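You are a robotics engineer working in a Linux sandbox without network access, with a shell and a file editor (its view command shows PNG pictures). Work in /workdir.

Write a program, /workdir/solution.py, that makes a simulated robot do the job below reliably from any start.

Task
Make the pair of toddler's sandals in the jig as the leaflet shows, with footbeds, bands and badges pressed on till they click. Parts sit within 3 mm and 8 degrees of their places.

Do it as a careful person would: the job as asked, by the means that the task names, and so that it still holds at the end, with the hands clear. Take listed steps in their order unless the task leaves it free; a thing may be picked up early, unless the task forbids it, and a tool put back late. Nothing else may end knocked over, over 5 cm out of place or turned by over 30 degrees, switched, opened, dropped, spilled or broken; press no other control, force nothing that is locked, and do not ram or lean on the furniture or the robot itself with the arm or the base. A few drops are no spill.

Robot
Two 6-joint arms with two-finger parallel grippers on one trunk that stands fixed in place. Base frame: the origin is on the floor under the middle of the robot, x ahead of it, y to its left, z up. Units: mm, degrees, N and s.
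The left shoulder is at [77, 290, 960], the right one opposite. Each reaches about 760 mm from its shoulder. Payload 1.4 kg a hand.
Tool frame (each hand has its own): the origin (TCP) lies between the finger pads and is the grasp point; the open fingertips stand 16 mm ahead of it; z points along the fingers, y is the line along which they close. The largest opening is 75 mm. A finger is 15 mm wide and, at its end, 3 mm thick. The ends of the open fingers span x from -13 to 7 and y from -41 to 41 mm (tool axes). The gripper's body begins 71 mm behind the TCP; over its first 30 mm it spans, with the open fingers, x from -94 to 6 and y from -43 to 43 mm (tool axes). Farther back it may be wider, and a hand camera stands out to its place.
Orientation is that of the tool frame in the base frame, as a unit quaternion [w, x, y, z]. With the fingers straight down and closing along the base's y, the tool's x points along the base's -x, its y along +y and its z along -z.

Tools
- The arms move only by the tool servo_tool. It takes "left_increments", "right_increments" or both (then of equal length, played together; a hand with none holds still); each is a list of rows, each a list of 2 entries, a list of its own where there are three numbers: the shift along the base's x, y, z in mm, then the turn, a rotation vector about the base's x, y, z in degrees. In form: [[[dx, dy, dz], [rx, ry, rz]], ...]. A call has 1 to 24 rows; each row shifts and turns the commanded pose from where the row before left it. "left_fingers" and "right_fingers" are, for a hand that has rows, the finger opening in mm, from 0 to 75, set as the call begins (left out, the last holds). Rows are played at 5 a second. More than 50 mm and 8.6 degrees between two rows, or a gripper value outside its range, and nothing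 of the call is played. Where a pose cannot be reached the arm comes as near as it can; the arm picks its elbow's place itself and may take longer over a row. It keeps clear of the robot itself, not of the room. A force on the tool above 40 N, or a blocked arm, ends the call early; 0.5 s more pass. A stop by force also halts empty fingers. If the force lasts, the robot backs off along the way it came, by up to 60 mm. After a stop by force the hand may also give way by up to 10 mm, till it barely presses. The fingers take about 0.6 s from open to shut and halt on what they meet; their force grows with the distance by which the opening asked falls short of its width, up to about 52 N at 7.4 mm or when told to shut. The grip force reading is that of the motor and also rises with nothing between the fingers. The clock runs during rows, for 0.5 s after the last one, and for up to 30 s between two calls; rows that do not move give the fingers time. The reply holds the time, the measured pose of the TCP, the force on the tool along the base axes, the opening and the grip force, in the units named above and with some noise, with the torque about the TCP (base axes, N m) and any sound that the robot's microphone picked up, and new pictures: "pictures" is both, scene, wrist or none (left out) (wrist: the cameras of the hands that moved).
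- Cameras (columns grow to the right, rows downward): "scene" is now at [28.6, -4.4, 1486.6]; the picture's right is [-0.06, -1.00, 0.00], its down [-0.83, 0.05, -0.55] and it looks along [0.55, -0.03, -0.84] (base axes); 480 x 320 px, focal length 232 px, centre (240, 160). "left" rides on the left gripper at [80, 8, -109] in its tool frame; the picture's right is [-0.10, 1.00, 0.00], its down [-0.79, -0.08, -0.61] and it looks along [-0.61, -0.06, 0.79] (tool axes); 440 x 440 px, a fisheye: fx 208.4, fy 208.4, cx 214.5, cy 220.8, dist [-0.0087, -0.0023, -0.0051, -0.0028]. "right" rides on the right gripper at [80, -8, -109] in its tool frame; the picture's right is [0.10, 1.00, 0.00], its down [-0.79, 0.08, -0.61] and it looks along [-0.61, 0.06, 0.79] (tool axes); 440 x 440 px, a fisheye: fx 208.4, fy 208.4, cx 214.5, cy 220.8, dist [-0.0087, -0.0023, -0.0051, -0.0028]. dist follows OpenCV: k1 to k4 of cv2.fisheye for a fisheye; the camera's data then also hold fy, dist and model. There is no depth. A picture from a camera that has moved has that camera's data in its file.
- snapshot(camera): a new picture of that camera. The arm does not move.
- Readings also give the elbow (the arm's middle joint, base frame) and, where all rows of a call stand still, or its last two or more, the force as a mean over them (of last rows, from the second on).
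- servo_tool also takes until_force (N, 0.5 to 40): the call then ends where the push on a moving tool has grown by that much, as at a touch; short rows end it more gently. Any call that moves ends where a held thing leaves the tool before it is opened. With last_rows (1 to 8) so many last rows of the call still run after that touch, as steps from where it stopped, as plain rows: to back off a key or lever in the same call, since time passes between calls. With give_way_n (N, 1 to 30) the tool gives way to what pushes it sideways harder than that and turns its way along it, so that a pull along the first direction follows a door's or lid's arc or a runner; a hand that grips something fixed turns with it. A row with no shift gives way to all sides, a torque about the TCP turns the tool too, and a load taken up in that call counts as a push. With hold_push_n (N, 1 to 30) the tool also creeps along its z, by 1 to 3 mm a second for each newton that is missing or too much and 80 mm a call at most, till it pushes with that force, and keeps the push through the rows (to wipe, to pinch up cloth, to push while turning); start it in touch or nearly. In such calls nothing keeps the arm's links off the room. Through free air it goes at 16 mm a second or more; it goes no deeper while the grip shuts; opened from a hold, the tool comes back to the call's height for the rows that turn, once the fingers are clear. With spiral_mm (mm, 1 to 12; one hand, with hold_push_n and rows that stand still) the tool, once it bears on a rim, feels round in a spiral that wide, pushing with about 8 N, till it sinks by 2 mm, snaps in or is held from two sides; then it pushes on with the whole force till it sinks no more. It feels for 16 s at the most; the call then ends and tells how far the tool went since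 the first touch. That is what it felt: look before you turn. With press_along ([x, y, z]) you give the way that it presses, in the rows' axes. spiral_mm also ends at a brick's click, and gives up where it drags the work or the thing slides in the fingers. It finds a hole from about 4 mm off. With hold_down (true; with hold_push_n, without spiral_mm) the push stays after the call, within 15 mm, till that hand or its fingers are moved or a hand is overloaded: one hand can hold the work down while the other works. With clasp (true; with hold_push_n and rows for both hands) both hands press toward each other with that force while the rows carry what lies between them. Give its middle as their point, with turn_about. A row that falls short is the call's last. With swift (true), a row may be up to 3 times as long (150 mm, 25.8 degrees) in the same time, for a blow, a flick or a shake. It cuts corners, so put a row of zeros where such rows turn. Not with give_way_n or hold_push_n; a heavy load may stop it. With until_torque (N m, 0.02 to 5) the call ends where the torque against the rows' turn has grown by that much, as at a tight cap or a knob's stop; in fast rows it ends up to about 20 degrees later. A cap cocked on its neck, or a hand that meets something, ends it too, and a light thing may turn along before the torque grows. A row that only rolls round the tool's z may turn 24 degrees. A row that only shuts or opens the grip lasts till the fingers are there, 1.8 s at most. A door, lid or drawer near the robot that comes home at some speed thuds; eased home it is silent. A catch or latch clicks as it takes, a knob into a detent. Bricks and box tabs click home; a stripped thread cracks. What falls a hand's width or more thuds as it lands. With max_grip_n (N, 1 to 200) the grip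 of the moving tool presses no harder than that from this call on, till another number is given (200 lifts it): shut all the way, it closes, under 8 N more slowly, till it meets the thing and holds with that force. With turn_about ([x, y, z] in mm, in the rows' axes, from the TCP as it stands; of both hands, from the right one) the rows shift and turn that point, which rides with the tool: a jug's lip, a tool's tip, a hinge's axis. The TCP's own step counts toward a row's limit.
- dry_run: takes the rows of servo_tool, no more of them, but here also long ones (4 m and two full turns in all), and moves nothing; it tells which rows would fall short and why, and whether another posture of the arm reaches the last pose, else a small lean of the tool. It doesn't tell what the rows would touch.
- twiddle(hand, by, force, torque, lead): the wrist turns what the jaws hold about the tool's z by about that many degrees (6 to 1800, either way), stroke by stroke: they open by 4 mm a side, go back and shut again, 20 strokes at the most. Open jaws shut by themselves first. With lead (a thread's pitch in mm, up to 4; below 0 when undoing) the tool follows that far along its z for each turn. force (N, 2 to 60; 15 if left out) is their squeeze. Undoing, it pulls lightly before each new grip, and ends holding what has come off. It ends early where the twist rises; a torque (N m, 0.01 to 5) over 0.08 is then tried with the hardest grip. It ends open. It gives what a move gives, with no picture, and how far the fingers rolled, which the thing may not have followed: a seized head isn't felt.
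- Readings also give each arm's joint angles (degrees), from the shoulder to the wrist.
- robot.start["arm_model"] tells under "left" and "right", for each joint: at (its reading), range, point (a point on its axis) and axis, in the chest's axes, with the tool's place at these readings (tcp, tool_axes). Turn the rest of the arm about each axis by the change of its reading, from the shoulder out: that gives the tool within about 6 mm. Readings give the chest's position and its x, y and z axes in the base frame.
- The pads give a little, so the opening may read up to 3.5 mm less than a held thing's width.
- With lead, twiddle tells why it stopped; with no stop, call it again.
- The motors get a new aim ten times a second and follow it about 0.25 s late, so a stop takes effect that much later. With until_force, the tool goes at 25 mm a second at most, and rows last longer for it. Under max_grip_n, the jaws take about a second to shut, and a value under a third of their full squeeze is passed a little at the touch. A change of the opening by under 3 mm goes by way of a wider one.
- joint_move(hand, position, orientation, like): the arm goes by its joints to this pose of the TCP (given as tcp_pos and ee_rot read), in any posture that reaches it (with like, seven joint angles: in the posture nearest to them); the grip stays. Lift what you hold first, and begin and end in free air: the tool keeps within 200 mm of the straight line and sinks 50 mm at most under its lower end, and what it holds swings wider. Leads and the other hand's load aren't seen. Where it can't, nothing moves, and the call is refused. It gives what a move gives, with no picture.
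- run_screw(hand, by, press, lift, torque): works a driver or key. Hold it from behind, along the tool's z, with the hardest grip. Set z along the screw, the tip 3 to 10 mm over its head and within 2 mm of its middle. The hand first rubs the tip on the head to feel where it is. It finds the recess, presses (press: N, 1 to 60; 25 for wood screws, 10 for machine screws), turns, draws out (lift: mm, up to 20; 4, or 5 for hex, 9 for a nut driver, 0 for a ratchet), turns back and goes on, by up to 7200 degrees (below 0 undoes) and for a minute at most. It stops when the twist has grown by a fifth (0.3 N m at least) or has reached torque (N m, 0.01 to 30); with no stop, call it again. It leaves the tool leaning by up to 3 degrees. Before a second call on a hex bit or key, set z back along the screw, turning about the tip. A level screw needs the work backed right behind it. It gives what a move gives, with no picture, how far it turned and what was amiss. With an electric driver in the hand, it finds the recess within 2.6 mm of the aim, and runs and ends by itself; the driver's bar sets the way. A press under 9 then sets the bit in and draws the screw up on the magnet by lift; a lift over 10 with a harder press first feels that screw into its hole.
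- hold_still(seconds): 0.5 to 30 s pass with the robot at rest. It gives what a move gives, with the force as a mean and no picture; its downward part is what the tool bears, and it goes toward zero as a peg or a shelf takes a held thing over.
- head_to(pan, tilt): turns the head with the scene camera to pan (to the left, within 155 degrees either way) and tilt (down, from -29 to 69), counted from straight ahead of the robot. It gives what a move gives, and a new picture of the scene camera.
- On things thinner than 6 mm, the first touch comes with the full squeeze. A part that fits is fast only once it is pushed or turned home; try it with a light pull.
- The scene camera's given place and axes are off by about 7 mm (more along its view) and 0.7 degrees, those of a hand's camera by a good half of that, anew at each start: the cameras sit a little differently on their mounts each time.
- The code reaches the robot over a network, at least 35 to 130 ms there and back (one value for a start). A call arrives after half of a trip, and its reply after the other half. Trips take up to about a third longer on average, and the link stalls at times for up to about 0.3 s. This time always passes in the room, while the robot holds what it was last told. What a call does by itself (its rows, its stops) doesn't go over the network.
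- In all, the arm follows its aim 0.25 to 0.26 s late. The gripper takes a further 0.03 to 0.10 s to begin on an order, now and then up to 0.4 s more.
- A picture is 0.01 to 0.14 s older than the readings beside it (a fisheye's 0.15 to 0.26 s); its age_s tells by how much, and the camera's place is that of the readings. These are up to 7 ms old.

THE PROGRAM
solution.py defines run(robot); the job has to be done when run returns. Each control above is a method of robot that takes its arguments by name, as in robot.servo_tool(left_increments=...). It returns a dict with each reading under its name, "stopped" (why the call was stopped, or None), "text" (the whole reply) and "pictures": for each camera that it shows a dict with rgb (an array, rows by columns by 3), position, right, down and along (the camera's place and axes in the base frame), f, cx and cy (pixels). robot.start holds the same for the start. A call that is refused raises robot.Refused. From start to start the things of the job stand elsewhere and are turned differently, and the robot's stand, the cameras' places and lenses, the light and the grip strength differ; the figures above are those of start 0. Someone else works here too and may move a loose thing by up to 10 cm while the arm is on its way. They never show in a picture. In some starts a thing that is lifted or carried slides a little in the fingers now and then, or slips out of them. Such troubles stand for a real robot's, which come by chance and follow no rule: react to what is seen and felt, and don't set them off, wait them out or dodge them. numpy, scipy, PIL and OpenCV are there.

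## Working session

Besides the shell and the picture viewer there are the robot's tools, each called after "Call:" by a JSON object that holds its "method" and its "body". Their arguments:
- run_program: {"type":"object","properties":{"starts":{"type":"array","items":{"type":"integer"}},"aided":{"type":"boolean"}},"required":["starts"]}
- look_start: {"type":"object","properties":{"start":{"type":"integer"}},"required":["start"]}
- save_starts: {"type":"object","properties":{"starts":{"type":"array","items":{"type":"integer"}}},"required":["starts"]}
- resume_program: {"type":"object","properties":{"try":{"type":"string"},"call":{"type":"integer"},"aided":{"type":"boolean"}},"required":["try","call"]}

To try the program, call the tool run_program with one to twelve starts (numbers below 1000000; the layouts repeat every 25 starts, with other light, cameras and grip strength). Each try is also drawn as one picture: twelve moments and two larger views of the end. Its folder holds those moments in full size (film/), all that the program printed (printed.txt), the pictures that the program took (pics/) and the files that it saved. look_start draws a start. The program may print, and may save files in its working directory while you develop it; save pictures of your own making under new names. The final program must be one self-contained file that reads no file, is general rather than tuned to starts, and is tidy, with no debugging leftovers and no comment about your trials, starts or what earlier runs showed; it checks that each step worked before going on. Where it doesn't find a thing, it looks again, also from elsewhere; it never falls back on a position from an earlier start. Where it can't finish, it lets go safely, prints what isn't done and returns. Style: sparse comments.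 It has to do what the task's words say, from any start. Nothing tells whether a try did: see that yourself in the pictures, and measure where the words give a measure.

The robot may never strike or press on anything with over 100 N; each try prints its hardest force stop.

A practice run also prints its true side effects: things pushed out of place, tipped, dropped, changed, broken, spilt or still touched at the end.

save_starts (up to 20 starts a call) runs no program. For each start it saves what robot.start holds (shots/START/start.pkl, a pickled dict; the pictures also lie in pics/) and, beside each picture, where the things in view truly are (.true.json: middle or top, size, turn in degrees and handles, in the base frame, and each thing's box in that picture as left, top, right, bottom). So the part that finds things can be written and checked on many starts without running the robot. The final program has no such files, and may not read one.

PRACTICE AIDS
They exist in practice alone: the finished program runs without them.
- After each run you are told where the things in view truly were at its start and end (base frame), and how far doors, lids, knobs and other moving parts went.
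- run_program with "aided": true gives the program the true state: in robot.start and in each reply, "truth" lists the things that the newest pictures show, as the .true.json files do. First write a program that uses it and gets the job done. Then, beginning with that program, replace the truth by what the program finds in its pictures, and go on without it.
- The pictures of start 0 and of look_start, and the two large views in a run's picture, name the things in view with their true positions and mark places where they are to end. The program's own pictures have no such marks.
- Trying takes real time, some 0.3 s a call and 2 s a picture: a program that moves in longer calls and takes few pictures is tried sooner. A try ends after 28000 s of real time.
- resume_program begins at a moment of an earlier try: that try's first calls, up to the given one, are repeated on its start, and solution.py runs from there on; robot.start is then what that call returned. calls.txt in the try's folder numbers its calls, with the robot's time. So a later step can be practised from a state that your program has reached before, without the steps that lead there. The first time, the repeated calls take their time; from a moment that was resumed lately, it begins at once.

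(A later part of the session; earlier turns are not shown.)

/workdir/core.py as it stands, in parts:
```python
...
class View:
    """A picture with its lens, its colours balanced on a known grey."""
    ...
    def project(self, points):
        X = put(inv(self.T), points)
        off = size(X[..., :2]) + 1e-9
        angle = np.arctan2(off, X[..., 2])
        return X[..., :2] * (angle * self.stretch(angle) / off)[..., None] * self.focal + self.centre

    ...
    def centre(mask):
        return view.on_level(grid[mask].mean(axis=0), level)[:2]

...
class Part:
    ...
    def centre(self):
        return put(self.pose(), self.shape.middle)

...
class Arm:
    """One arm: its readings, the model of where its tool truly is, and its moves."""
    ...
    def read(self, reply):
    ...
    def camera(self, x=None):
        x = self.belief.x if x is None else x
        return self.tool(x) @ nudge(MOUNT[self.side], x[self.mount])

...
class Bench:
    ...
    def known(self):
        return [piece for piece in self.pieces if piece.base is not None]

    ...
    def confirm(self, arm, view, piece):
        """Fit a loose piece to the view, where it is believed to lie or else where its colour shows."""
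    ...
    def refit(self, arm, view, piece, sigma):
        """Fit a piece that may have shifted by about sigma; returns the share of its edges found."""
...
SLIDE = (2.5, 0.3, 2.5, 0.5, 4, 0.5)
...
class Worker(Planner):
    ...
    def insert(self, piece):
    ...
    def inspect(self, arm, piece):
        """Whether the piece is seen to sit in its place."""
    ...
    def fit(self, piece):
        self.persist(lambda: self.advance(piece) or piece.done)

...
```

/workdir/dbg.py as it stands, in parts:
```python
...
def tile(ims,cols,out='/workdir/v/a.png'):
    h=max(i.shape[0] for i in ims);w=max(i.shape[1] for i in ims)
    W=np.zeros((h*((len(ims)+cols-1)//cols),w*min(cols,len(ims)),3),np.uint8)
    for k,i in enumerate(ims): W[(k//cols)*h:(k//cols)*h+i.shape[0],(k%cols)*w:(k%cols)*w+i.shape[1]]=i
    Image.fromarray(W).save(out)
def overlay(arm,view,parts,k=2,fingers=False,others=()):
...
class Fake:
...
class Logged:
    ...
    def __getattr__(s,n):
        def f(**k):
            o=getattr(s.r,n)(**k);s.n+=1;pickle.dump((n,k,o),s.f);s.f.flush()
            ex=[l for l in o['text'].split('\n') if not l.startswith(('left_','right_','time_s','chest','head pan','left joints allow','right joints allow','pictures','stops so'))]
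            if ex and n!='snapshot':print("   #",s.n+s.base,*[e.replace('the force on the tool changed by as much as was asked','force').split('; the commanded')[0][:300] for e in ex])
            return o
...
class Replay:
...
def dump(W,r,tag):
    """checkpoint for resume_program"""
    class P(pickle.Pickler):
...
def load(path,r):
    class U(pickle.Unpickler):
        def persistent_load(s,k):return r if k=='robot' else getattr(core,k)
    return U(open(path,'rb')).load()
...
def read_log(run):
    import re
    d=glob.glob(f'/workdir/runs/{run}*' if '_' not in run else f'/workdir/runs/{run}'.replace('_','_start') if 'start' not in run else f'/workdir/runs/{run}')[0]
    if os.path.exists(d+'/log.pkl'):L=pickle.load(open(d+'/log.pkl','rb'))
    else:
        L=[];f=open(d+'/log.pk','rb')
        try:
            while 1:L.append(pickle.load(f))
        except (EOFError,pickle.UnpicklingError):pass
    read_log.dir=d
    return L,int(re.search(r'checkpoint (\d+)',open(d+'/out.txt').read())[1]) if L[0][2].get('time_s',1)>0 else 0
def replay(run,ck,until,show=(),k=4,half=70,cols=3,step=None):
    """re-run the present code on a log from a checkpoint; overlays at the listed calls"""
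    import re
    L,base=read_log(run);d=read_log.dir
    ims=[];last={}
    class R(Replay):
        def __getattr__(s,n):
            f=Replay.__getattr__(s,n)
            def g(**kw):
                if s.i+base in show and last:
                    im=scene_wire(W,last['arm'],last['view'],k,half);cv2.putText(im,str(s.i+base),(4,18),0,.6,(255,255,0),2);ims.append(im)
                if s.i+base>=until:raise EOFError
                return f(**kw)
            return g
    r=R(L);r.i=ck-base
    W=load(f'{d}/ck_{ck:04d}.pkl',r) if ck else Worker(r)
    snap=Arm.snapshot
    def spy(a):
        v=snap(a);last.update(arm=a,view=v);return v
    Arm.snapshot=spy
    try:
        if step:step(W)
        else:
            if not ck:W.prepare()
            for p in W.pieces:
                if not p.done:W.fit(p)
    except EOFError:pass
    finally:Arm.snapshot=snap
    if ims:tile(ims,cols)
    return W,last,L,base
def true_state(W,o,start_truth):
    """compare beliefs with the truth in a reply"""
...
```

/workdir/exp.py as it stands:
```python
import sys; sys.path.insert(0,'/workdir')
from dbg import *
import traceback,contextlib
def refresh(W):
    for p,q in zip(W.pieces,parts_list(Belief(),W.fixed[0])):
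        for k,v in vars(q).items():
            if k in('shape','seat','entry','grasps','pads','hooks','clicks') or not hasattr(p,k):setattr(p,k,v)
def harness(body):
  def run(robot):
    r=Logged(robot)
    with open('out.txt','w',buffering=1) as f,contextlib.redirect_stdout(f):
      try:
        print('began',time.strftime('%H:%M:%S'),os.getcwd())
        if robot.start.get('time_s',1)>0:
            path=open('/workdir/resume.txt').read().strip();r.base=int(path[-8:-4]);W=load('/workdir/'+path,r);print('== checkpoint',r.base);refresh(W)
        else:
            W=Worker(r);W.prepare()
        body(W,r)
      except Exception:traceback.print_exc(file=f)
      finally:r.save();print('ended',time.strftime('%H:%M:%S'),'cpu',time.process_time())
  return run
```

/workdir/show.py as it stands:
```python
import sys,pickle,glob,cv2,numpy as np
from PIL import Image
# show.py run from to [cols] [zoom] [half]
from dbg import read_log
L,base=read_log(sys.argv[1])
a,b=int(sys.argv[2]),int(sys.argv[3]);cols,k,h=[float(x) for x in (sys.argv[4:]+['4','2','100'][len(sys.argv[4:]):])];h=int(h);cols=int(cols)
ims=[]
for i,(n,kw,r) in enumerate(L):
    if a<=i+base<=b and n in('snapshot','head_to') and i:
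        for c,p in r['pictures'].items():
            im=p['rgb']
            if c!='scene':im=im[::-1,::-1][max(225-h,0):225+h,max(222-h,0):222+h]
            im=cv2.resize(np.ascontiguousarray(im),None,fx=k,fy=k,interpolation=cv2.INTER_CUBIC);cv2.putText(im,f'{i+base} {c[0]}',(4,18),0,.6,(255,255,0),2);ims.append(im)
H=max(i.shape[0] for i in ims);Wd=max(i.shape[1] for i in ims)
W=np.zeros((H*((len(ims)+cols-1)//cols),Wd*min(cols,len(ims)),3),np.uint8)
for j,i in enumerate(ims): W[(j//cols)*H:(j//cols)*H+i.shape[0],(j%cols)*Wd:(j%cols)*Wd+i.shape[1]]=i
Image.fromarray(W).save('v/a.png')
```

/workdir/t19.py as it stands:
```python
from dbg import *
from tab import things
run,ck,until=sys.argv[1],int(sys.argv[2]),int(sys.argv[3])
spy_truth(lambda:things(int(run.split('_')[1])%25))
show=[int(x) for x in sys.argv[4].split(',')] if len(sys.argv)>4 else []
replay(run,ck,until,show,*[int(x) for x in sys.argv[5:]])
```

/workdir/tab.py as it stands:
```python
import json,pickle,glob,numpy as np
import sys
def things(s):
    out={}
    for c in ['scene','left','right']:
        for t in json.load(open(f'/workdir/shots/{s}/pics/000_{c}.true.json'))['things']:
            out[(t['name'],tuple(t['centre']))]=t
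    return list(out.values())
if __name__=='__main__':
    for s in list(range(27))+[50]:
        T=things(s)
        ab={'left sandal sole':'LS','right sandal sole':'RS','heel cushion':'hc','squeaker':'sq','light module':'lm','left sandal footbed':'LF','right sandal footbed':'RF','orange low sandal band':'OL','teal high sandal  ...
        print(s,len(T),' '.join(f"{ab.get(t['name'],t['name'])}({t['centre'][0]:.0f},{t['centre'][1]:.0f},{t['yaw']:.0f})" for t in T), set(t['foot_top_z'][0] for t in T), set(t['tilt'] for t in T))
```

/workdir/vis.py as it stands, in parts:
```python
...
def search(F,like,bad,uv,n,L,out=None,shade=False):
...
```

```bash
cd /workdir; export OMP_NUM_THREADS=1; grep -A75 "checkpoint 326" runs/024_start130/out.txt | cut -c1-170 | grep -v "^watch" | head -60; python3 show.py 024_130 326 372 5 3 70
```

```text
== checkpoint 326 left low band
plan left low band left 34 69 False
apart left low band [(True, np.float64(0.816)), (False, np.float64(0.667))]
confirm left low band 0.82 [378.47 161.12 762.92]
confirm left low band 0.87 [378.55 161.12 762.87]
grip 67.4 69 [-0.63 -0.59  0.26 -0.09  0.4   0.28]
refit left low band 0.68 (-3.5, 9) [ 0.69 -0.    3.58 -1.31 10.64 -1.07]
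refit left low band 0.69 None [ 0.57  0.03  3.72 -1.34 10.43 -0.93]
   near [ 0.7  -0.05 15.08 -0.   -0.19 -0.04]
   # 341 stopped in row 14 (left hand): force
   # 342 stopped in row 6 (left hand): force
   miss [ 2.74  1.81  4.46  0.31 -0.82  0.33] 4.84 [-2.2  0.2  3.9] 0
   # 343 the left tool went since the first touch: [-0.7, -0.6, -1.6]
   miss [ 5.52  2.49  1.7  -0.07 -6.69  1.55] 3.4 [-5.   0.4 11.4] 0
   miss [ 6.19  2.95  1.25 -0.05 -6.94  2.06] 3.01 [-5.6  0.1 14. ] 0
   miss [ 5.9   1.24  0.85  0.19 -6.86  0.54] 2.51 [-6.5  3.1 15.8] 0
refit left low band 0.64 None [ 0.59  0.06  3.7  -1.23 10.46 -1.01]
refit left low band 0.71 None [ 0.54  0.05  3.75 -1.29 10.4  -0.95]
   near [-0.39 -0.62 13.16 -0.24  0.16 -0.12]
   # 356 stopped in row 9 (left hand): force
   miss [ 2.52 -0.84  8.33 -0.23 -0.45  0.12] 8.58 [ 1.7 -1.4  1.1] 0
   # 359 the left tool went since the first touch: [-2.0, 0.4, -0.6]
   miss [ 2.04  0.51  6.07 -1.34 -8.09 -0.64] 8.76 [ 2.8 -0.6  8.4] 0
   miss [-0.78  3.48 -5.25  0.58 -0.04  1.11] -4.89 [-6.6  1.8 17.1] 0
   miss [-0.52  3.01 -4.77  0.65 -0.15  0.62] -4.34 [-5.6  1.5 17. ] 0
refit left low band 0.73 None [ 0.54  0.05  3.76 -1.26 10.39 -0.89]
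refit left low band 0.71 None [ 0.49  0.05  3.79 -1.26 10.35 -0.89]
   near [-0.45  0.51 14.76  0.18  0.08 -0.21]
   # 376 stopped in row 11 (left hand): force
   miss [ 3.41  0.09  5.45  0.02 -0.79  0.1 ] 5.65 [ 1.  -1.2  0.8] 0
   # 377 the left tool went since the first touch: [-0.4, -0.2, -1.2]
   miss [ 5.79  1.28  2.34 -1.03 -5.81  2.81] 4.43 [-3.7  1.9  9.3] 0
   miss [ 6.4   2.7   0.93 -0.79 -6.34  2.76] 3.01 [-8.   2.  16.3] 0
   miss [ 6.29  1.85  1.36 -0.39 -6.26  1.49] 3.14 [-6.6  2.  14.8] 0
refit left low band 0.59 None [ 0.52  0.06  3.76 -1.17 10.34 -0.91]
refit left low band 0.66 None [ 0.53  0.06  3.74 -1.18 10.27 -0.87]
   near [-0.35  0.15 13.94 -0.13 -0.25 -0.25]
   # 391 stopped in row 11 (left hand): force
   # 392 stopped in row 8 (left hand): force
   miss [ 4.4   0.19  8.16  0.02 -1.33 -0.04] 8.49 [ 3.5 -2.7  1. ] 0
   # 395 the left tool went since the first touch: [-1.1, -0.4, -0.1]
   miss [ 0.33 -2.75  6.31 -1.78 -7.06  1.8 ] 9.11 [2.9 0.5 8.2] 0
   miss [ 0.19  4.24 -3.95  0.6  -0.28  1.28] -3.52 [-7.4  1.8 10.3] 0
   miss [ 0.02  3.86 -4.72  0.73 -0.65  0.96] -4.13 [-11.    4.2  13.9] 0
refit left low band 0.77 None [ 0.52  0.06  3.74 -1.19 10.25 -0.85]
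the left low band does not go in
refit left low band 0.7 None [ 0.54  0.06  3.71 -1.2  10.25 -0.85]
   # 412 stopped in row 9 (left hand): force
   # 413 stopped in row 3 (left hand): force
plan left low band left 34 69 False
apart left low band [(True, np.float64(0.851)), (False, np.float64(0.711))]
confirm left low band 0.89 [407.   125.71 762.88]
confirm left low band 0.88 [407.2  125.65 762.86]
grip 67.4 69 [-0.93  1.13 -1.03  0.32  0.36  0.05]
refit left low band 0.66 (-3.5, 9) [-0.46 -0.12  2.59 -0.86 10.07 -0.29]
refit left low band 0.69 None [-0.55 -0.14  2.62 -1.03  9.85 -0.19]
   near [-0.64  0.47 13.67 -0.01 -0.02 -0.05]
   # 431 stopped in row 14 (left hand): force
   miss [ 2.05  0.78  4.86  0.13 -1.05  0.34] 5.2 [-0.6  0.7  2. ] 0
   # 432 the left tool went since the first touch: [0.4, 0.0, -1.3]
```

View /workdir/v/a.png

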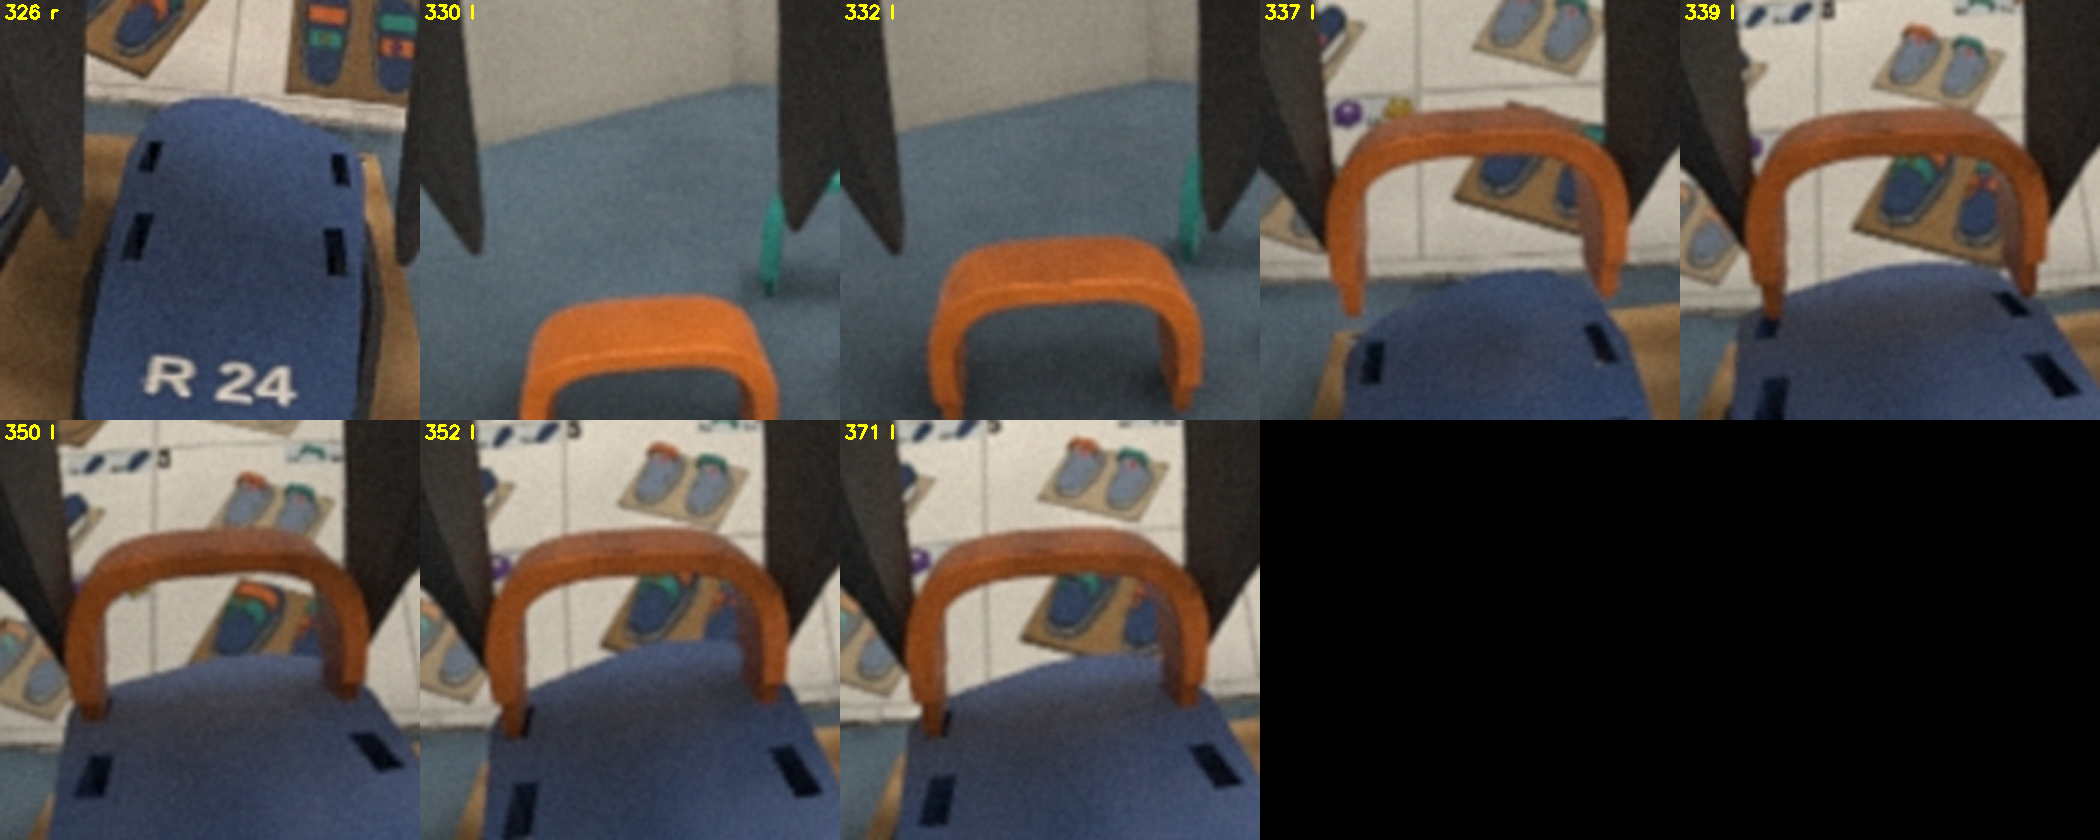

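```bash
cd /workdir; export OMP_NUM_THREADS=1; python3 t19.py 024_130 326 353 337,339,350 6 60 3 | cut -c1-200 | tail -32
```

```text
plan left low band left 34 69 False
apart left low band [(True, np.float64(0.816)), (False, np.float64(0.667))]
confirm left low band 0.82 [378.47 161.12 762.92]
      TRUE err [-2.  -0.9  0.5] yaw 1 tilt 0/0 z 763
confirm left low band 0.87 [378.55 161.12 762.87]
      TRUE err [-1.9 -0.9  0.5] yaw 1 tilt 0/0 z 763
grip 67.4 69 [-0.63 -0.59  0.26 -0.09  0.4   0.28]
refit left low band 0.68 (-3.5, 9) [ 0.69 -0.    3.58 -1.31 10.64 -1.07]
      TRUE err [ 0.8  0.8 -3.8] yaw 2 tilt 11/1 z 826
watch {'jig': 1.0, 'rim': 0.15, 'left footbed': 0.95, 'right footbed': 0.83} [ 0.14 -1.06 -0.08  0.02 -0.06 -0.1 ]
refit left low band 0.69 None [ 0.57  0.03  3.72 -1.34 10.43 -0.93]
      TRUE err [ 1.3  0.2 -2.9] yaw 2 tilt 0/10 z 811
watch {'jig': 0.98, 'rim': 0.08, 'left footbed': 0.97, 'right footbed': 0.87} [ 0.23 -0.89 -0.9   0.05 -0.03 -0.04]
   near [ 0.7  -0.05 15.08 -0.   -0.19 -0.04]
   miss [ 2.74  1.81  4.46  0.31 -0.82  0.33] 4.84 [-2.2  0.2  3.9] 0
   miss [ 5.52  2.49  1.7  -0.07 -6.69  1.55] 3.4 [-5.   0.4 11.4] 0
   miss [ 6.19  2.95  1.25 -0.05 -6.94  2.06] 3.01 [-5.6  0.1 14. ] 0
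   miss [ 5.9   1.24  0.85  0.19 -6.86  0.54] 2.51 [-6.5  3.1 15.8] 0
refit left low band 0.64 None [ 0.59  0.06  3.7  -1.23 10.46 -1.01]
      TRUE err [ 0.7 -0.1 -3.9] yaw 1 tilt 4/14 z 811
watch {'jig': 0.84, 'rim': 0.07, 'left footbed': 0.07, 'right footbed': 0.9} [ 0.64 -0.1  -0.49  0.01 -0.11 -0.02]
refit left low band 0.71 None [ 0.54  0.05  3.75 -1.29 10.4  -0.95]
      TRUE err [ 1.4 -0.1 -4.6] yaw 1 tilt 2/9 z 815
watch {'jig': 0.88, 'rim': 0.08, 'left footbed': 0.08, 'right footbed': 0.91} [ 0.37 -0.42 -0.11 -0.01 -0.14  0.05]
```

View /workdir/v/a.png

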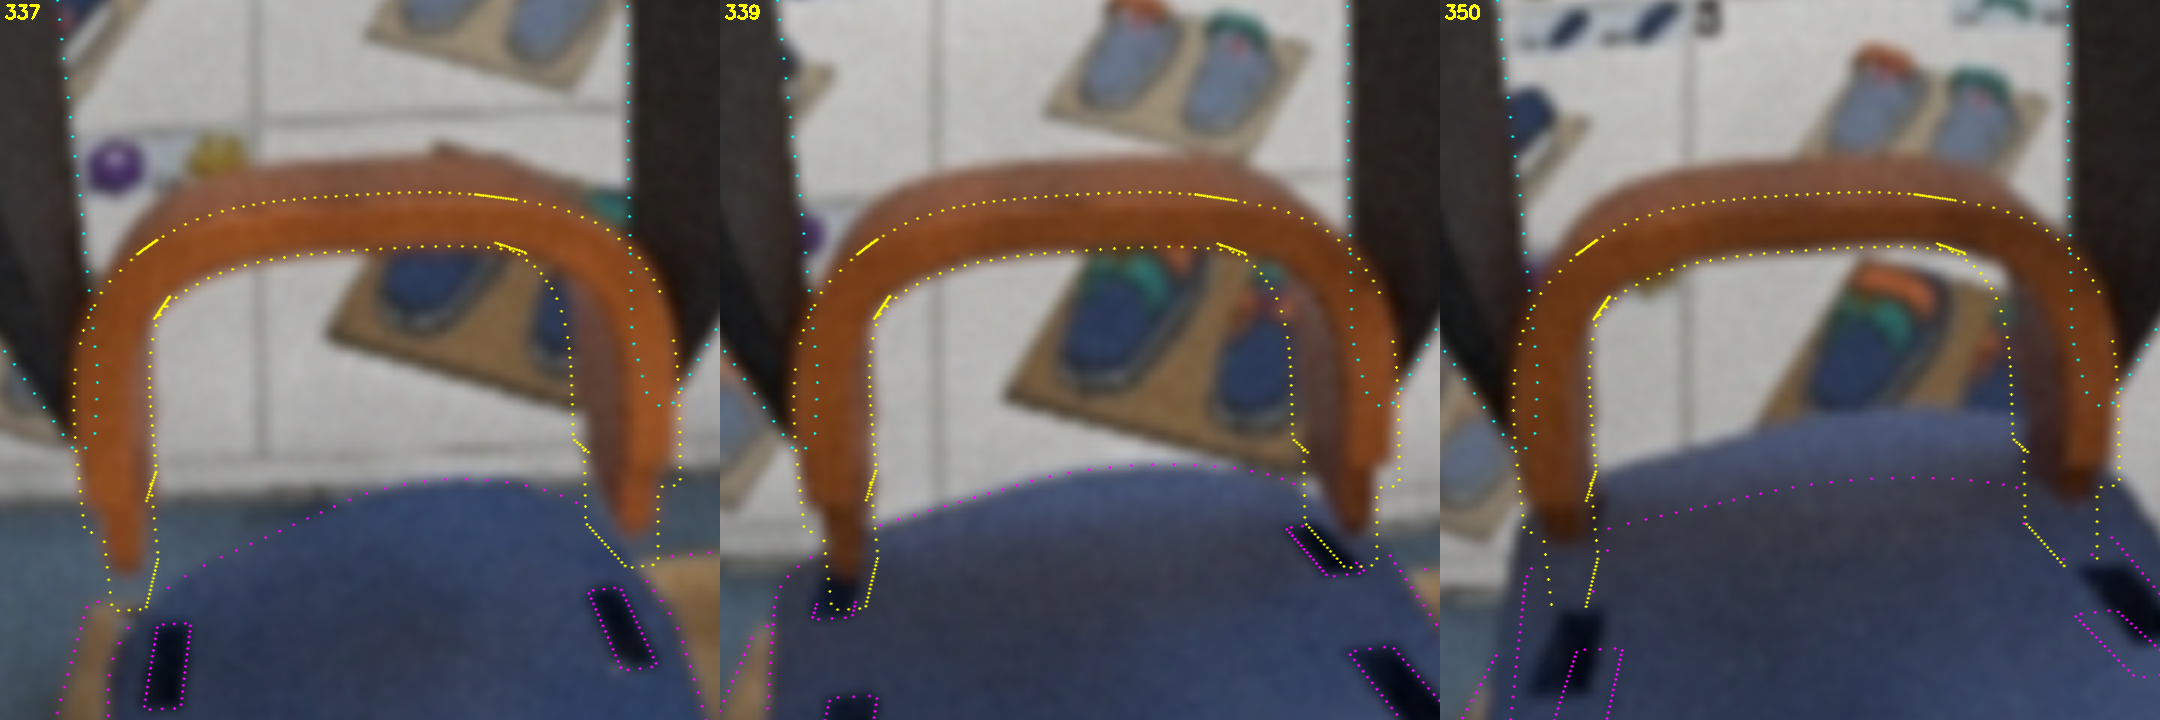

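```bash
cd /workdir
cat > rec.py <<'E'
"""records the state before each confirm/refit"""
import pickle,sys,numpy as np
def state(W):
    return dict(x=W.belief.x.copy(),P=W.belief.P.copy(),pieces=[(p.base,p.holder and p.holder.name,p.done,p.covered) for p in W.pieces],
        arms=[(a.q,a.trail,a.width,a.grey.copy(),a.reading,a.load,a.held and a.held.name) for a in W.arms],obstacles=len(W.obstacles))
def restore(W,s):
    W.belief.x,W.belief.P=s['x'].copy(),s['P'].copy()
    A={a.name:a for a in W.arms};N={p.name:p for p in W.pieces}
    for p,(b,h,d,c) in zip(W.pieces,s['pieces']):p.base,p.holder,p.done,p.covered=b,A.get(h),d,c
    for a,v in zip(W.arms,s['arms']):a.q,a.trail,a.width,a.grey,a.reading,a.load=v[:6];a.grey=a.grey.copy();a.held=N.get(v[6])
def install(core,path,index):
    f=open(path,'wb');last={}
    snap=core.Arm.snapshot
    def spy(a):
        v=snap(a);last['i']=index();return v
    core.Arm.snapshot=spy
    for name in('refit','confirm','inspect'):
        def wrapf(g,name):
            def h(W,arm,*a,**k):
                piece=a[0] if name=='inspect' else a[1]
                s=state(W);i=last['i'] if name!='inspect' else index()+1
                pickle.dump(dict(kind=name,arm=arm.name,piece=piece.name,i=i,state=s),f);f.flush()
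                return g(W,arm,*a,**k)
            return h
        setattr(core.Worker,name,wrapf(getattr(core.Worker,name),name))
E
cat > rec_old.py <<'E'
import sys;sys.path.insert(0,'/workdir/frozen');import core
sys.path.insert(0,'/workdir')
from dbg import *
import rec,contextlib,io,re
run=sys.argv[1];L,base=read_log(run);d=read_log.dir
ck=int(re.search(r'checkpoint (\d+)',open(d+'/out.txt').read())[1])
r=Replay(L);r.i=ck;W=load(f'{d}/ck_{ck:04d}.pkl',r)
rec.install(core,d+'/cases.pk',lambda:r.i)
with contextlib.redirect_stdout(io.StringIO()):
  try:
    for p in W.pieces:
        if not p.done:W.fit(p)
  except Exception as e:err=repr(e)
  else:err='ok'
print(run,r.i,len(L),err,core.__file__)
E
mkdir -p frozen; cp core.py frozen/core.py; export OMP_NUM_THREADS=1
(for s in 125 126 130 132 134 135 136 139 141 144 146 149; do echo 024_$s; done | xargs -P2 -n1 python3 rec_old.py) 2>&1 | tail -14; cat t29.py | head -40; python3 - <<'E'
from dbg import *
L,b=read_log('024_139');print([t for t in L[60][2].get('truth',[])][:1] or [l[2]['truth'][0] for l in L[50:70] if l[0]=='snapshot'][0])
E
```

```text
024_126 154 158 Trouble('that step keeps failing') /workdir/frozen/core.py
024_125 139 143 Trouble('that step keeps failing') /workdir/frozen/core.py
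024_132 136 139 Trouble('that step keeps failing') /workdir/frozen/core.py
024_134 724 727 ok /workdir/frozen/core.py
024_135 593 597 Trouble('that step keeps failing') /workdir/frozen/core.py
024_136 181 185 Trouble('that step keeps failing') /workdir/frozen/core.py
024_130 924 933 Trouble('that step keeps failing') /workdir/frozen/core.py
024_139 466 469 ok /workdir/frozen/core.py
024_141 390 393 ok /workdir/frozen/core.py
024_144 405 408 ok /workdir/frozen/core.py
024_146 292 296 Trouble('that step keeps failing') /workdir/frozen/core.py
024_149 205 208 Trouble('that step keeps failing') /workdir/frozen/core.py
from plantest import *
def draw(W,hi=None,t=''):
    k=.5;im=np.full((int(800*k),int(1300*k),3),255,np.uint8);y0=W.jig[1,3]+600
    f=lambda P:np.int32(np.c_[(y0-P[:,1])*k,(850-P[:,0])*k])
    C={'orange':(255,120,0),'wood':(190,150,90),'yellow':(200,200,0),'red':(255,0,60),'teal':(0,180,170),'green':(0,200,0),'blue':(0,60,255),'purple':(170,0,255),'white':(190,190,190),'grey':(90,90,90)}
    for sh,T in [(LEAFLET,W.leaflet)]+W.things([])[::-1]:
        cv2.fillConvexPoly(im,cv2.convexHull(f(put(T,sh.corners))),C[sh.colour])
    cv2.polylines(im,[f(put(W.jig,np.c_[box(25,-100,550,1240),np.zeros(4)]))],True,(0,0,0))
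    for s in(1,-1):
        c=tuple(map(int,f(np.array([[60,300*s]]))[0]))
        for r in(70,482,682):cv2.circle(im,c,int(r*k),(200,200,255),1)
    if hi is not None:cv2.circle(im,tuple(map(int,f(hi.centre()[None])[0])),12,(255,0,0),1)
    cv2.putText(im,t,(4,18),0,.5,(0,0,0));return im
if __name__=='__main__':
  ims=[]
  for a in sys.argv[1:]:
    s,name=a.split(':');W=world(int(s));name=name.replace('_',' ')
    for p in W.pieces:
        if p.name==name:break
        p.locate(p.goal(),SEATED);p.done=True
    ims.append(draw(W,p,a));th=W.around(p);out=[]
    for arm in W.arms:
        best={}
        for g in p.grasps:
            for tw in p.shape.twins():
                T=p.pose()@tw@g.T
                if arm.reaches(T,5) and arm.reaches(lifted(T,55),5):
                    r=W.room(T,g.opening,th);best[g.width]=max(best.get(g.width,(-99,)),(round(float(r),1),g.lean,round(float(W.room(T,g.opening,[])),1)))
        out.append((arm.name,best))
    print(a,p.centre(),round(heading(p.pose())),out,'gives',len(W.holds(p,p.goal(),W.things(p.stack()))))
  tile(ims,3)
[{'name': 'left sandal sole', 'centre': [484.0, 122.0, 777.0], 'size': [78.0, 173.0, 25.0], 'yaw': -30.0, 'tilt': 1, 'foot_top_z': [763.0, 791.0]}]
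```

```bash
cd /workdir; cat > ev.py <<'E'
"""ev.py out.pk run... : evaluate the present vision on recorded cases"""
import sys,os,re
if os.environ.get('OLD'):sys.path.insert(0,'/workdir/frozen');import core
sys.path.insert(0,'/workdir')
from dbg import *
import rec,contextlib,io
from tab import things
from exp import refresh
def cases(run):
    L,base=read_log(run);d=read_log.dir;ck=int(re.search(r'checkpoint (\d+)',open(d+'/out.txt').read())[1])
    r=Fake(None);W=load(f'{d}/ck_{ck:04d}.pkl',r);refresh(W);f=open(d+'/cases.pk','rb');T=things(int(run.split('_')[1])%25)
    while 1:
        try:c=pickle.load(f)
        except (EOFError,pickle.UnpicklingError):return
        if c['i']-base>=len(L) or L[c['i']-base][0]!='snapshot':continue
        rec.restore(W,c['state']);r.start=L[c['i']-base][2]
        arm=[a for a in W.arms if a.name==c['arm']][0];piece=[p for p in W.pieces if p.name==c['piece']][0]
        kind=c['kind'] if c['kind']!='refit' else 'held' if piece.holder else None
        if kind:yield kind,c['i'],W,arm,piece,r.start,T
def view_of(arm,o):
    v=View(o['pictures'][arm.name],arm.grey);v.T=arm.camera();return v
def evaluate(kind,W,arm,piece,o,T):
    buf=io.StringIO();res=None
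    with contextlib.redirect_stdout(buf):
        try:
            if kind=='confirm':W.confirm(arm,view_of(arm,o),piece)
            elif kind=='held':res=W.refit(arm,view_of(arm,o),piece,SLIDE)
            else:res=W.inspect(arm,piece)
        except Trouble as e:res='TROUBLE'
    return res,[l for l in buf.getvalue().split('\n') if l and not l.startswith('watch')],true_state(W,o,T).get(piece)
if __name__=='__main__':
  for run in sys.argv[1:]:
    seen={}
    for kind,i,W,arm,piece,o,T in cases(run):
        if os.environ.get('KIND',kind)!=kind:continue
        seen[kind,piece.name]=seen.get((kind,piece.name),0)+1
        if seen[kind,piece.name]>6:continue
        res,lines,t=evaluate(kind,W,arm,piece,o,T)
        print(run,i,kind,piece.name.replace(' ','_'),res if not isinstance(res,float) else round(res,2),'|',' ; '.join(l.replace(piece.name,'').replace('np.float64','').replace('array','') for l in lines)[:170],'|',t,flush=True)
E
cat > evall.sh <<'E'
# evall.sh out run...
out=$1; shift; export OMP_NUM_THREADS=1; rm -rf /tmp/ev; mkdir -p /tmp/ev
for r in "$@"; do echo $r; done | xargs -P2 -I{} sh -c 'python3 ev.py {} > /tmp/ev/{}.txt 2>&1'; cat /tmp/ev/*.txt > $out; wc -l $out
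E
R24="024_125 024_126 024_130 024_132 024_134 024_135 024_136 024_139 024_141 024_144 024_146 024_149"; echo $R24 > r24.txt; time OLD=1 bash evall.sh ev_old.txt $R24
cat > evs.py <<'E'
import sys,re,collections,numpy as np
D=collections.defaultdict(list)
for l in open(sys.argv[1]):
    w=l.split();m=re.search(r'\| \w+ +([\d.]+)',l)
    if not m:print('??',l[:150]);continue
    D[w[2],w[3].split('_')[-1]+('-'+{'left_low_band':'or','right_high_band':'or'}.get(w[3],'te') if 'band' in w[3] else '')].append((float(m[1])-(.1 if ' None ' in l.split('|')[1] and w[2]!='confirm' else 0),w[4]=='TROUBLE',w[4]=='False'))
for k in sorted(D):
    a=np.array(D[k]);print(k,len(a),'share pct 0/5/25/50',np.percentile(a[:,0],[0,5,25,50]).round(2),'trouble',int(a[:,1].sum()),'false',int(a[:,2].sum()))
E
python3 evs.py ev_old.txt
```

```text
672 ev_old.txt
('confirm', 'badge') 24 share pct 0/5/25/50 [0.64 0.68 0.81 0.88] trouble 0 false 0
('confirm', 'band-or') 29 share pct 0/5/25/50 [0.24 0.77 0.86 0.89] trouble 1 false 0
('confirm', 'band-te') 24 share pct 0/5/25/50 [0.77 0.79 0.9  0.92] trouble 0 false 0
('confirm', 'cushion') 29 share pct 0/5/25/50 [0.   0.71 0.95 0.97] trouble 0 false 0
('confirm', 'footbed') 32 share pct 0/5/25/50 [0.93 0.97 0.99 1.  ] trouble 0 false 0
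('confirm', 'module') 43 share pct 0/5/25/50 [0.   0.49 0.86 0.89] trouble 3 false 0
('confirm', 'sole') 80 share pct 0/5/25/50 [0.   0.04 0.89 0.98] trouble 9 false 0
('confirm', 'squeaker') 31 share pct 0/5/25/50 [0.   0.55 0.94 0.98] trouble 1 false 0
('held', 'badge') 19 share pct 0/5/25/50 [0.56 0.6  0.76 0.83] trouble 0 false 0
('held', 'band-or') 27 share pct 0/5/25/50 [0.54 0.59 0.67 0.79] trouble 0 false 0
('held', 'band-te') 24 share pct 0/5/25/50 [0.72 0.78 0.84 0.87] trouble 0 false 0
('held', 'cushion') 28 share pct 0/5/25/50 [0.88 0.91 0.93 0.96] trouble 0 false 0
('held', 'footbed') 29 share pct 0/5/25/50 [0.82 0.86 0.9  0.94] trouble 0 false 0
('held', 'module') 39 share pct 0/5/25/50 [0.52 0.58 0.74 0.85] trouble 0 false 0
('held', 'sole') 75 share pct 0/5/25/50 [0.38 0.64 0.73 0.81] trouble 0 false 0
('held', 'squeaker') 29 share pct 0/5/25/50 [0.8  0.83 0.96 0.98] trouble 0 false 0
('inspect', 'badge') 9 share pct 0/5/25/50 [0.77 0.81 0.9  0.93] trouble 0 false 0
('inspect', 'band-or') 10 share pct 0/5/25/50 [0.89 0.89 0.9  0.92] trouble 0 false 1
('inspect', 'band-te') 10 share pct 0/5/25/50 [0.9  0.9  0.92 0.94] trouble 0 false 0
('inspect', 'cushion') 14 share pct 0/5/25/50 [0.88 0.88 0.9  0.92] trouble 0 false 0
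('inspect', 'footbed') 14 share pct 0/5/25/50 [0.94 0.95 0.95 0.98] trouble 0 false 0
('inspect', 'module') 19 share pct 0/5/25/50 [0.06 0.22 0.7  0.77] trouble 3 false 2
('inspect', 'sole') 20 share pct 0/5/25/50 [0.76 0.8  0.9  0.96] trouble 0 false 0
('inspect', 'squeaker') 14 share pct 0/5/25/50 [0.79 0.82 0.9  0.92] trouble 0 false 0
real	0m53.878s
user	1m41.077s
sys	0m1.960s
```

```bash
cd /workdir; cat > evv.py <<'E'
"""evv.py run:i[:kind] ... -> overlays after the fit (raw | overlay)"""
from ev import *
import collections
want=collections.defaultdict(list)
for a in sys.argv[1:]:p=a.split(':');want[p[0]].append(int(p[1]))
ims=[];k=int(os.environ.get('K',3));h=int(os.environ.get('H',60))
for run in want:
    for kind,i,W,arm,piece,o,T in cases(run):
        if i in want[run] and (kind!='held' or piece.holder):
            want[run].remove(i);c=piece.centre();s=rec.state(W)
            res,lines,t=evaluate(kind,W,arm,piece,o,T);print(run,i,kind,res,lines,t)
            if piece.base is None or os.environ.get('PRIOR'):rec.restore(W,s)
            v=view_of(arm,o);im=overlay(arm,v,[piece],k,others=[p for p in W.known() if p.done or not piece.holder])
            u=np.clip(np.int32(439-v.project(c)),h,440-h)*k
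            im=np.ascontiguousarray(im[u[1]-h*k:u[1]+h*k,u[0]-h*k:u[0]+h*k]);cv2.putText(im,f'{run[-3:]} {i} {kind}',(4,18),0,.6,(255,255,0),2);ims.append(im)
tile(ims,int(os.environ.get('C',5)))
E
python3 - <<'E'
import re
for l in open('/workdir/ev_old.txt'):
    w=l.split();m=re.search(r'\| \w+ +([\d.]+)',l);s=float(m[1])-(.1 if ' None ' in l.split('|')[1] and w[2]!='confirm' else 0)
    if s<.66 and not(w[0]=='024_130' and int(w[1])>400):print(w[0][4:],w[1],w[2],w[3],round(s,2),end=' / ')
E
```

```text
125 76 held left_sole 0.6 / 125 89 held right_sole 0.65 / 125 91 held right_sole 0.65 / 125 136 inspect left_light_module 0.06 / 126 69 confirm left_sole 0.51 / 130 129 confirm left_light_module 0.0 / 130 141 held left_light_module 0.65 / 130 143 held left_light_module 0.52 / 130 153 inspect left_light_module 0.53 / 130 339 held left_low_band 0.59 / 130 350 held left_low_band 0.54 / 130 352 held left_low_band 0.61 / 130 371 held left_low_band 0.63 / 130 373 held left_low_band 0.61 / 132 122 held left_light_module 0.64 / 132 124 held left_light_module 0.54 / 132 133 inspect left_light_module 0.24 / 134 85 confirm right_sole 0.0 / 134 90 confirm right_sole 0.0 / 134 95 confirm right_sole 0.0 / 134 102 confirm right_sole 0.0 / 134 163 held right_sole 0.41 / 134 165 held right_sole 0.38 / 134 188 held right_sole 0.65 / 134 202 confirm left_light_module 0.48 / 134 211 confirm left_light_module 0.52 / 134 220 confirm left_light_module 0.49 / 134 607 confirm right_high_band 0.24 / 135 50 confirm left_sole 0.06 / 135 132 held left_light_module 0.58 / 135 199 confirm left_squeaker 0.52 / 135 208 confirm left_squeaker 0.58 / 135 236 confirm left_heel_cushion 0.65 / 135 511 confirm right_flower_badge 0.64 / 136 58 held left_sole 0.57 / 136 68 confirm left_sole 0.57 / 136 75 confirm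 left_sole 0.56 / 139 251 confirm right_heel_cushion 0.0 / 139 442 held left_star_badge 0.6 / 139 444 held left_star_badge 0.56 / 141 128 confirm left_squeaker 0.0 / 144 76 confirm right_sole 0.04 / 144 289 held left_low_band 0.6 / 144 379 held left_star_badge 0.63 / 149 202 inspect left_light_module 0.25 / 
```

```bash
cd /workdir; export OMP_NUM_THREADS=1; K=3 H=60 C=5 python3 evv.py 024_125:76 024_130:143 024_130:153 024_132:124 024_132:133 024_134:85 024_134:163 024_134:202 024_134:607 024_135:132 024_135:199 024_135:208 024_135:236 024_139:444 024_144:289 2>&1 | cut -c1-260
```

```text
024_125 76 held 0.6971449266157829 ['refit left sole 0.7 None [ 0.06 -0.06 -0.46  0.03  0.02 -0.19]'] err [-0.1  1.3 -4.3] yaw 0 tilt 0/0 z 765
024_130 143 held 0.6171206014065368 ['refit left light module 0.62 None [-0.99  0.03 -0.69  0.12  0.06 -0.23]'] err [-0.9 -0.1  0.2] yaw 0 tilt 0/0 z 785
024_130 153 inspect True ['refit left light module 0.63 None [ 0.02  0.37 -0.02 -0.03 -0.01 -0.13]', 'inspect left light module 0.63 0.42 [ 0.01  0.39 -0.02 -0.03 -0.01 -0.13]'] err [-0.6  0.5 -0.4] yaw -1 tilt 0/0 z 771
024_132 124 held 0.6358810837082639 ['refit left light module 0.64 None [-0.5  -0.19 -0.41 -0.15 -0.06 -0.17]'] err [-0.8 -1.3  0.2] yaw -0 tilt 1/1 z 784
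024_132 133 inspect TROUBLE ['refit left light module 0.24 (7, 0) [-1.15 -4.81  4.05 -0.   -0.   -0.85]', 'inspect left light module 0.24 6.56 [-1.15 -4.81  4.05 -0.   -0.   -0.85]'] None
024_134 85 confirm TROUBLE ['confirm right sole 0 [ 418.09 -315.64  749.  ]', 'resight right sole []'] None
024_134 163 held 0.4080023406424926 ['refit right sole 0.41 (-3.5, 9) [ 1.24 -0.05  4.38  1.5   7.72  1.58]'] err [ 1.   4.4 -5.4] yaw -2 tilt 19/22 z 788
024_134 202 confirm TROUBLE ['confirm left light module 0.48 [282.49 194.75 747.7 ]', 'resight left light module [(np.float64(0.48), np.float64(6.05), array([283.64, 202.7 , 739.7 ]))]'] None
024_134 607 confirm TROUBLE ['confirm right high band 0.24 [ 273.88 -439.35  768.98]', 'resight right high band [(np.float64(0.45), np.float64(2.58), array([ 274.21, -439.23,  740.  ]))]'] None
024_135 132 held 0.6757532449916626 ['refit left light module 0.68 None [ 1.83  0.06 -6.27 -0.21  1.66  0.83]'] err [-4.9 -1.2  6.8] yaw -0 tilt 0/2 z 784
024_135 199 confirm TROUBLE ['confirm left squeaker 0.52 [250.52 170.42 748.  ]', 'resight left squeaker [(np.float64(0.6), np.float64(5.33), array([250.58, 169.64, 740.  ]))]'] None
024_135 208 confirm None ['confirm left squeaker 0.58 [250.54 170.84 747.98]'] err [0.1 0.3 0.6] yaw -0 tilt 0/0 z 748
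024_135 236 confirm None ['confirm left heel cushion 0.65 [683.66 393.52 747.95]'] err [-0.7  2.5  0.5] yaw 0 tilt 0/0 z 748
024_139 444 held 0.6610150772260662 ['refit left star badge 0.66 None [ 0.09  0.33 -0.18  0.04 -0.37 -0.01]'] err [ 0.9 -0.6  0.5] yaw -0 tilt 0/0 z 844
024_144 289 held 0.6971978747920462 ['refit left low band 0.7 None [-1.67 -0.21 -0.65 -0.32  0.36 -0.12]'] err [ 0.8 -0.   0.1] yaw 1 tilt 1/1 z 829
```

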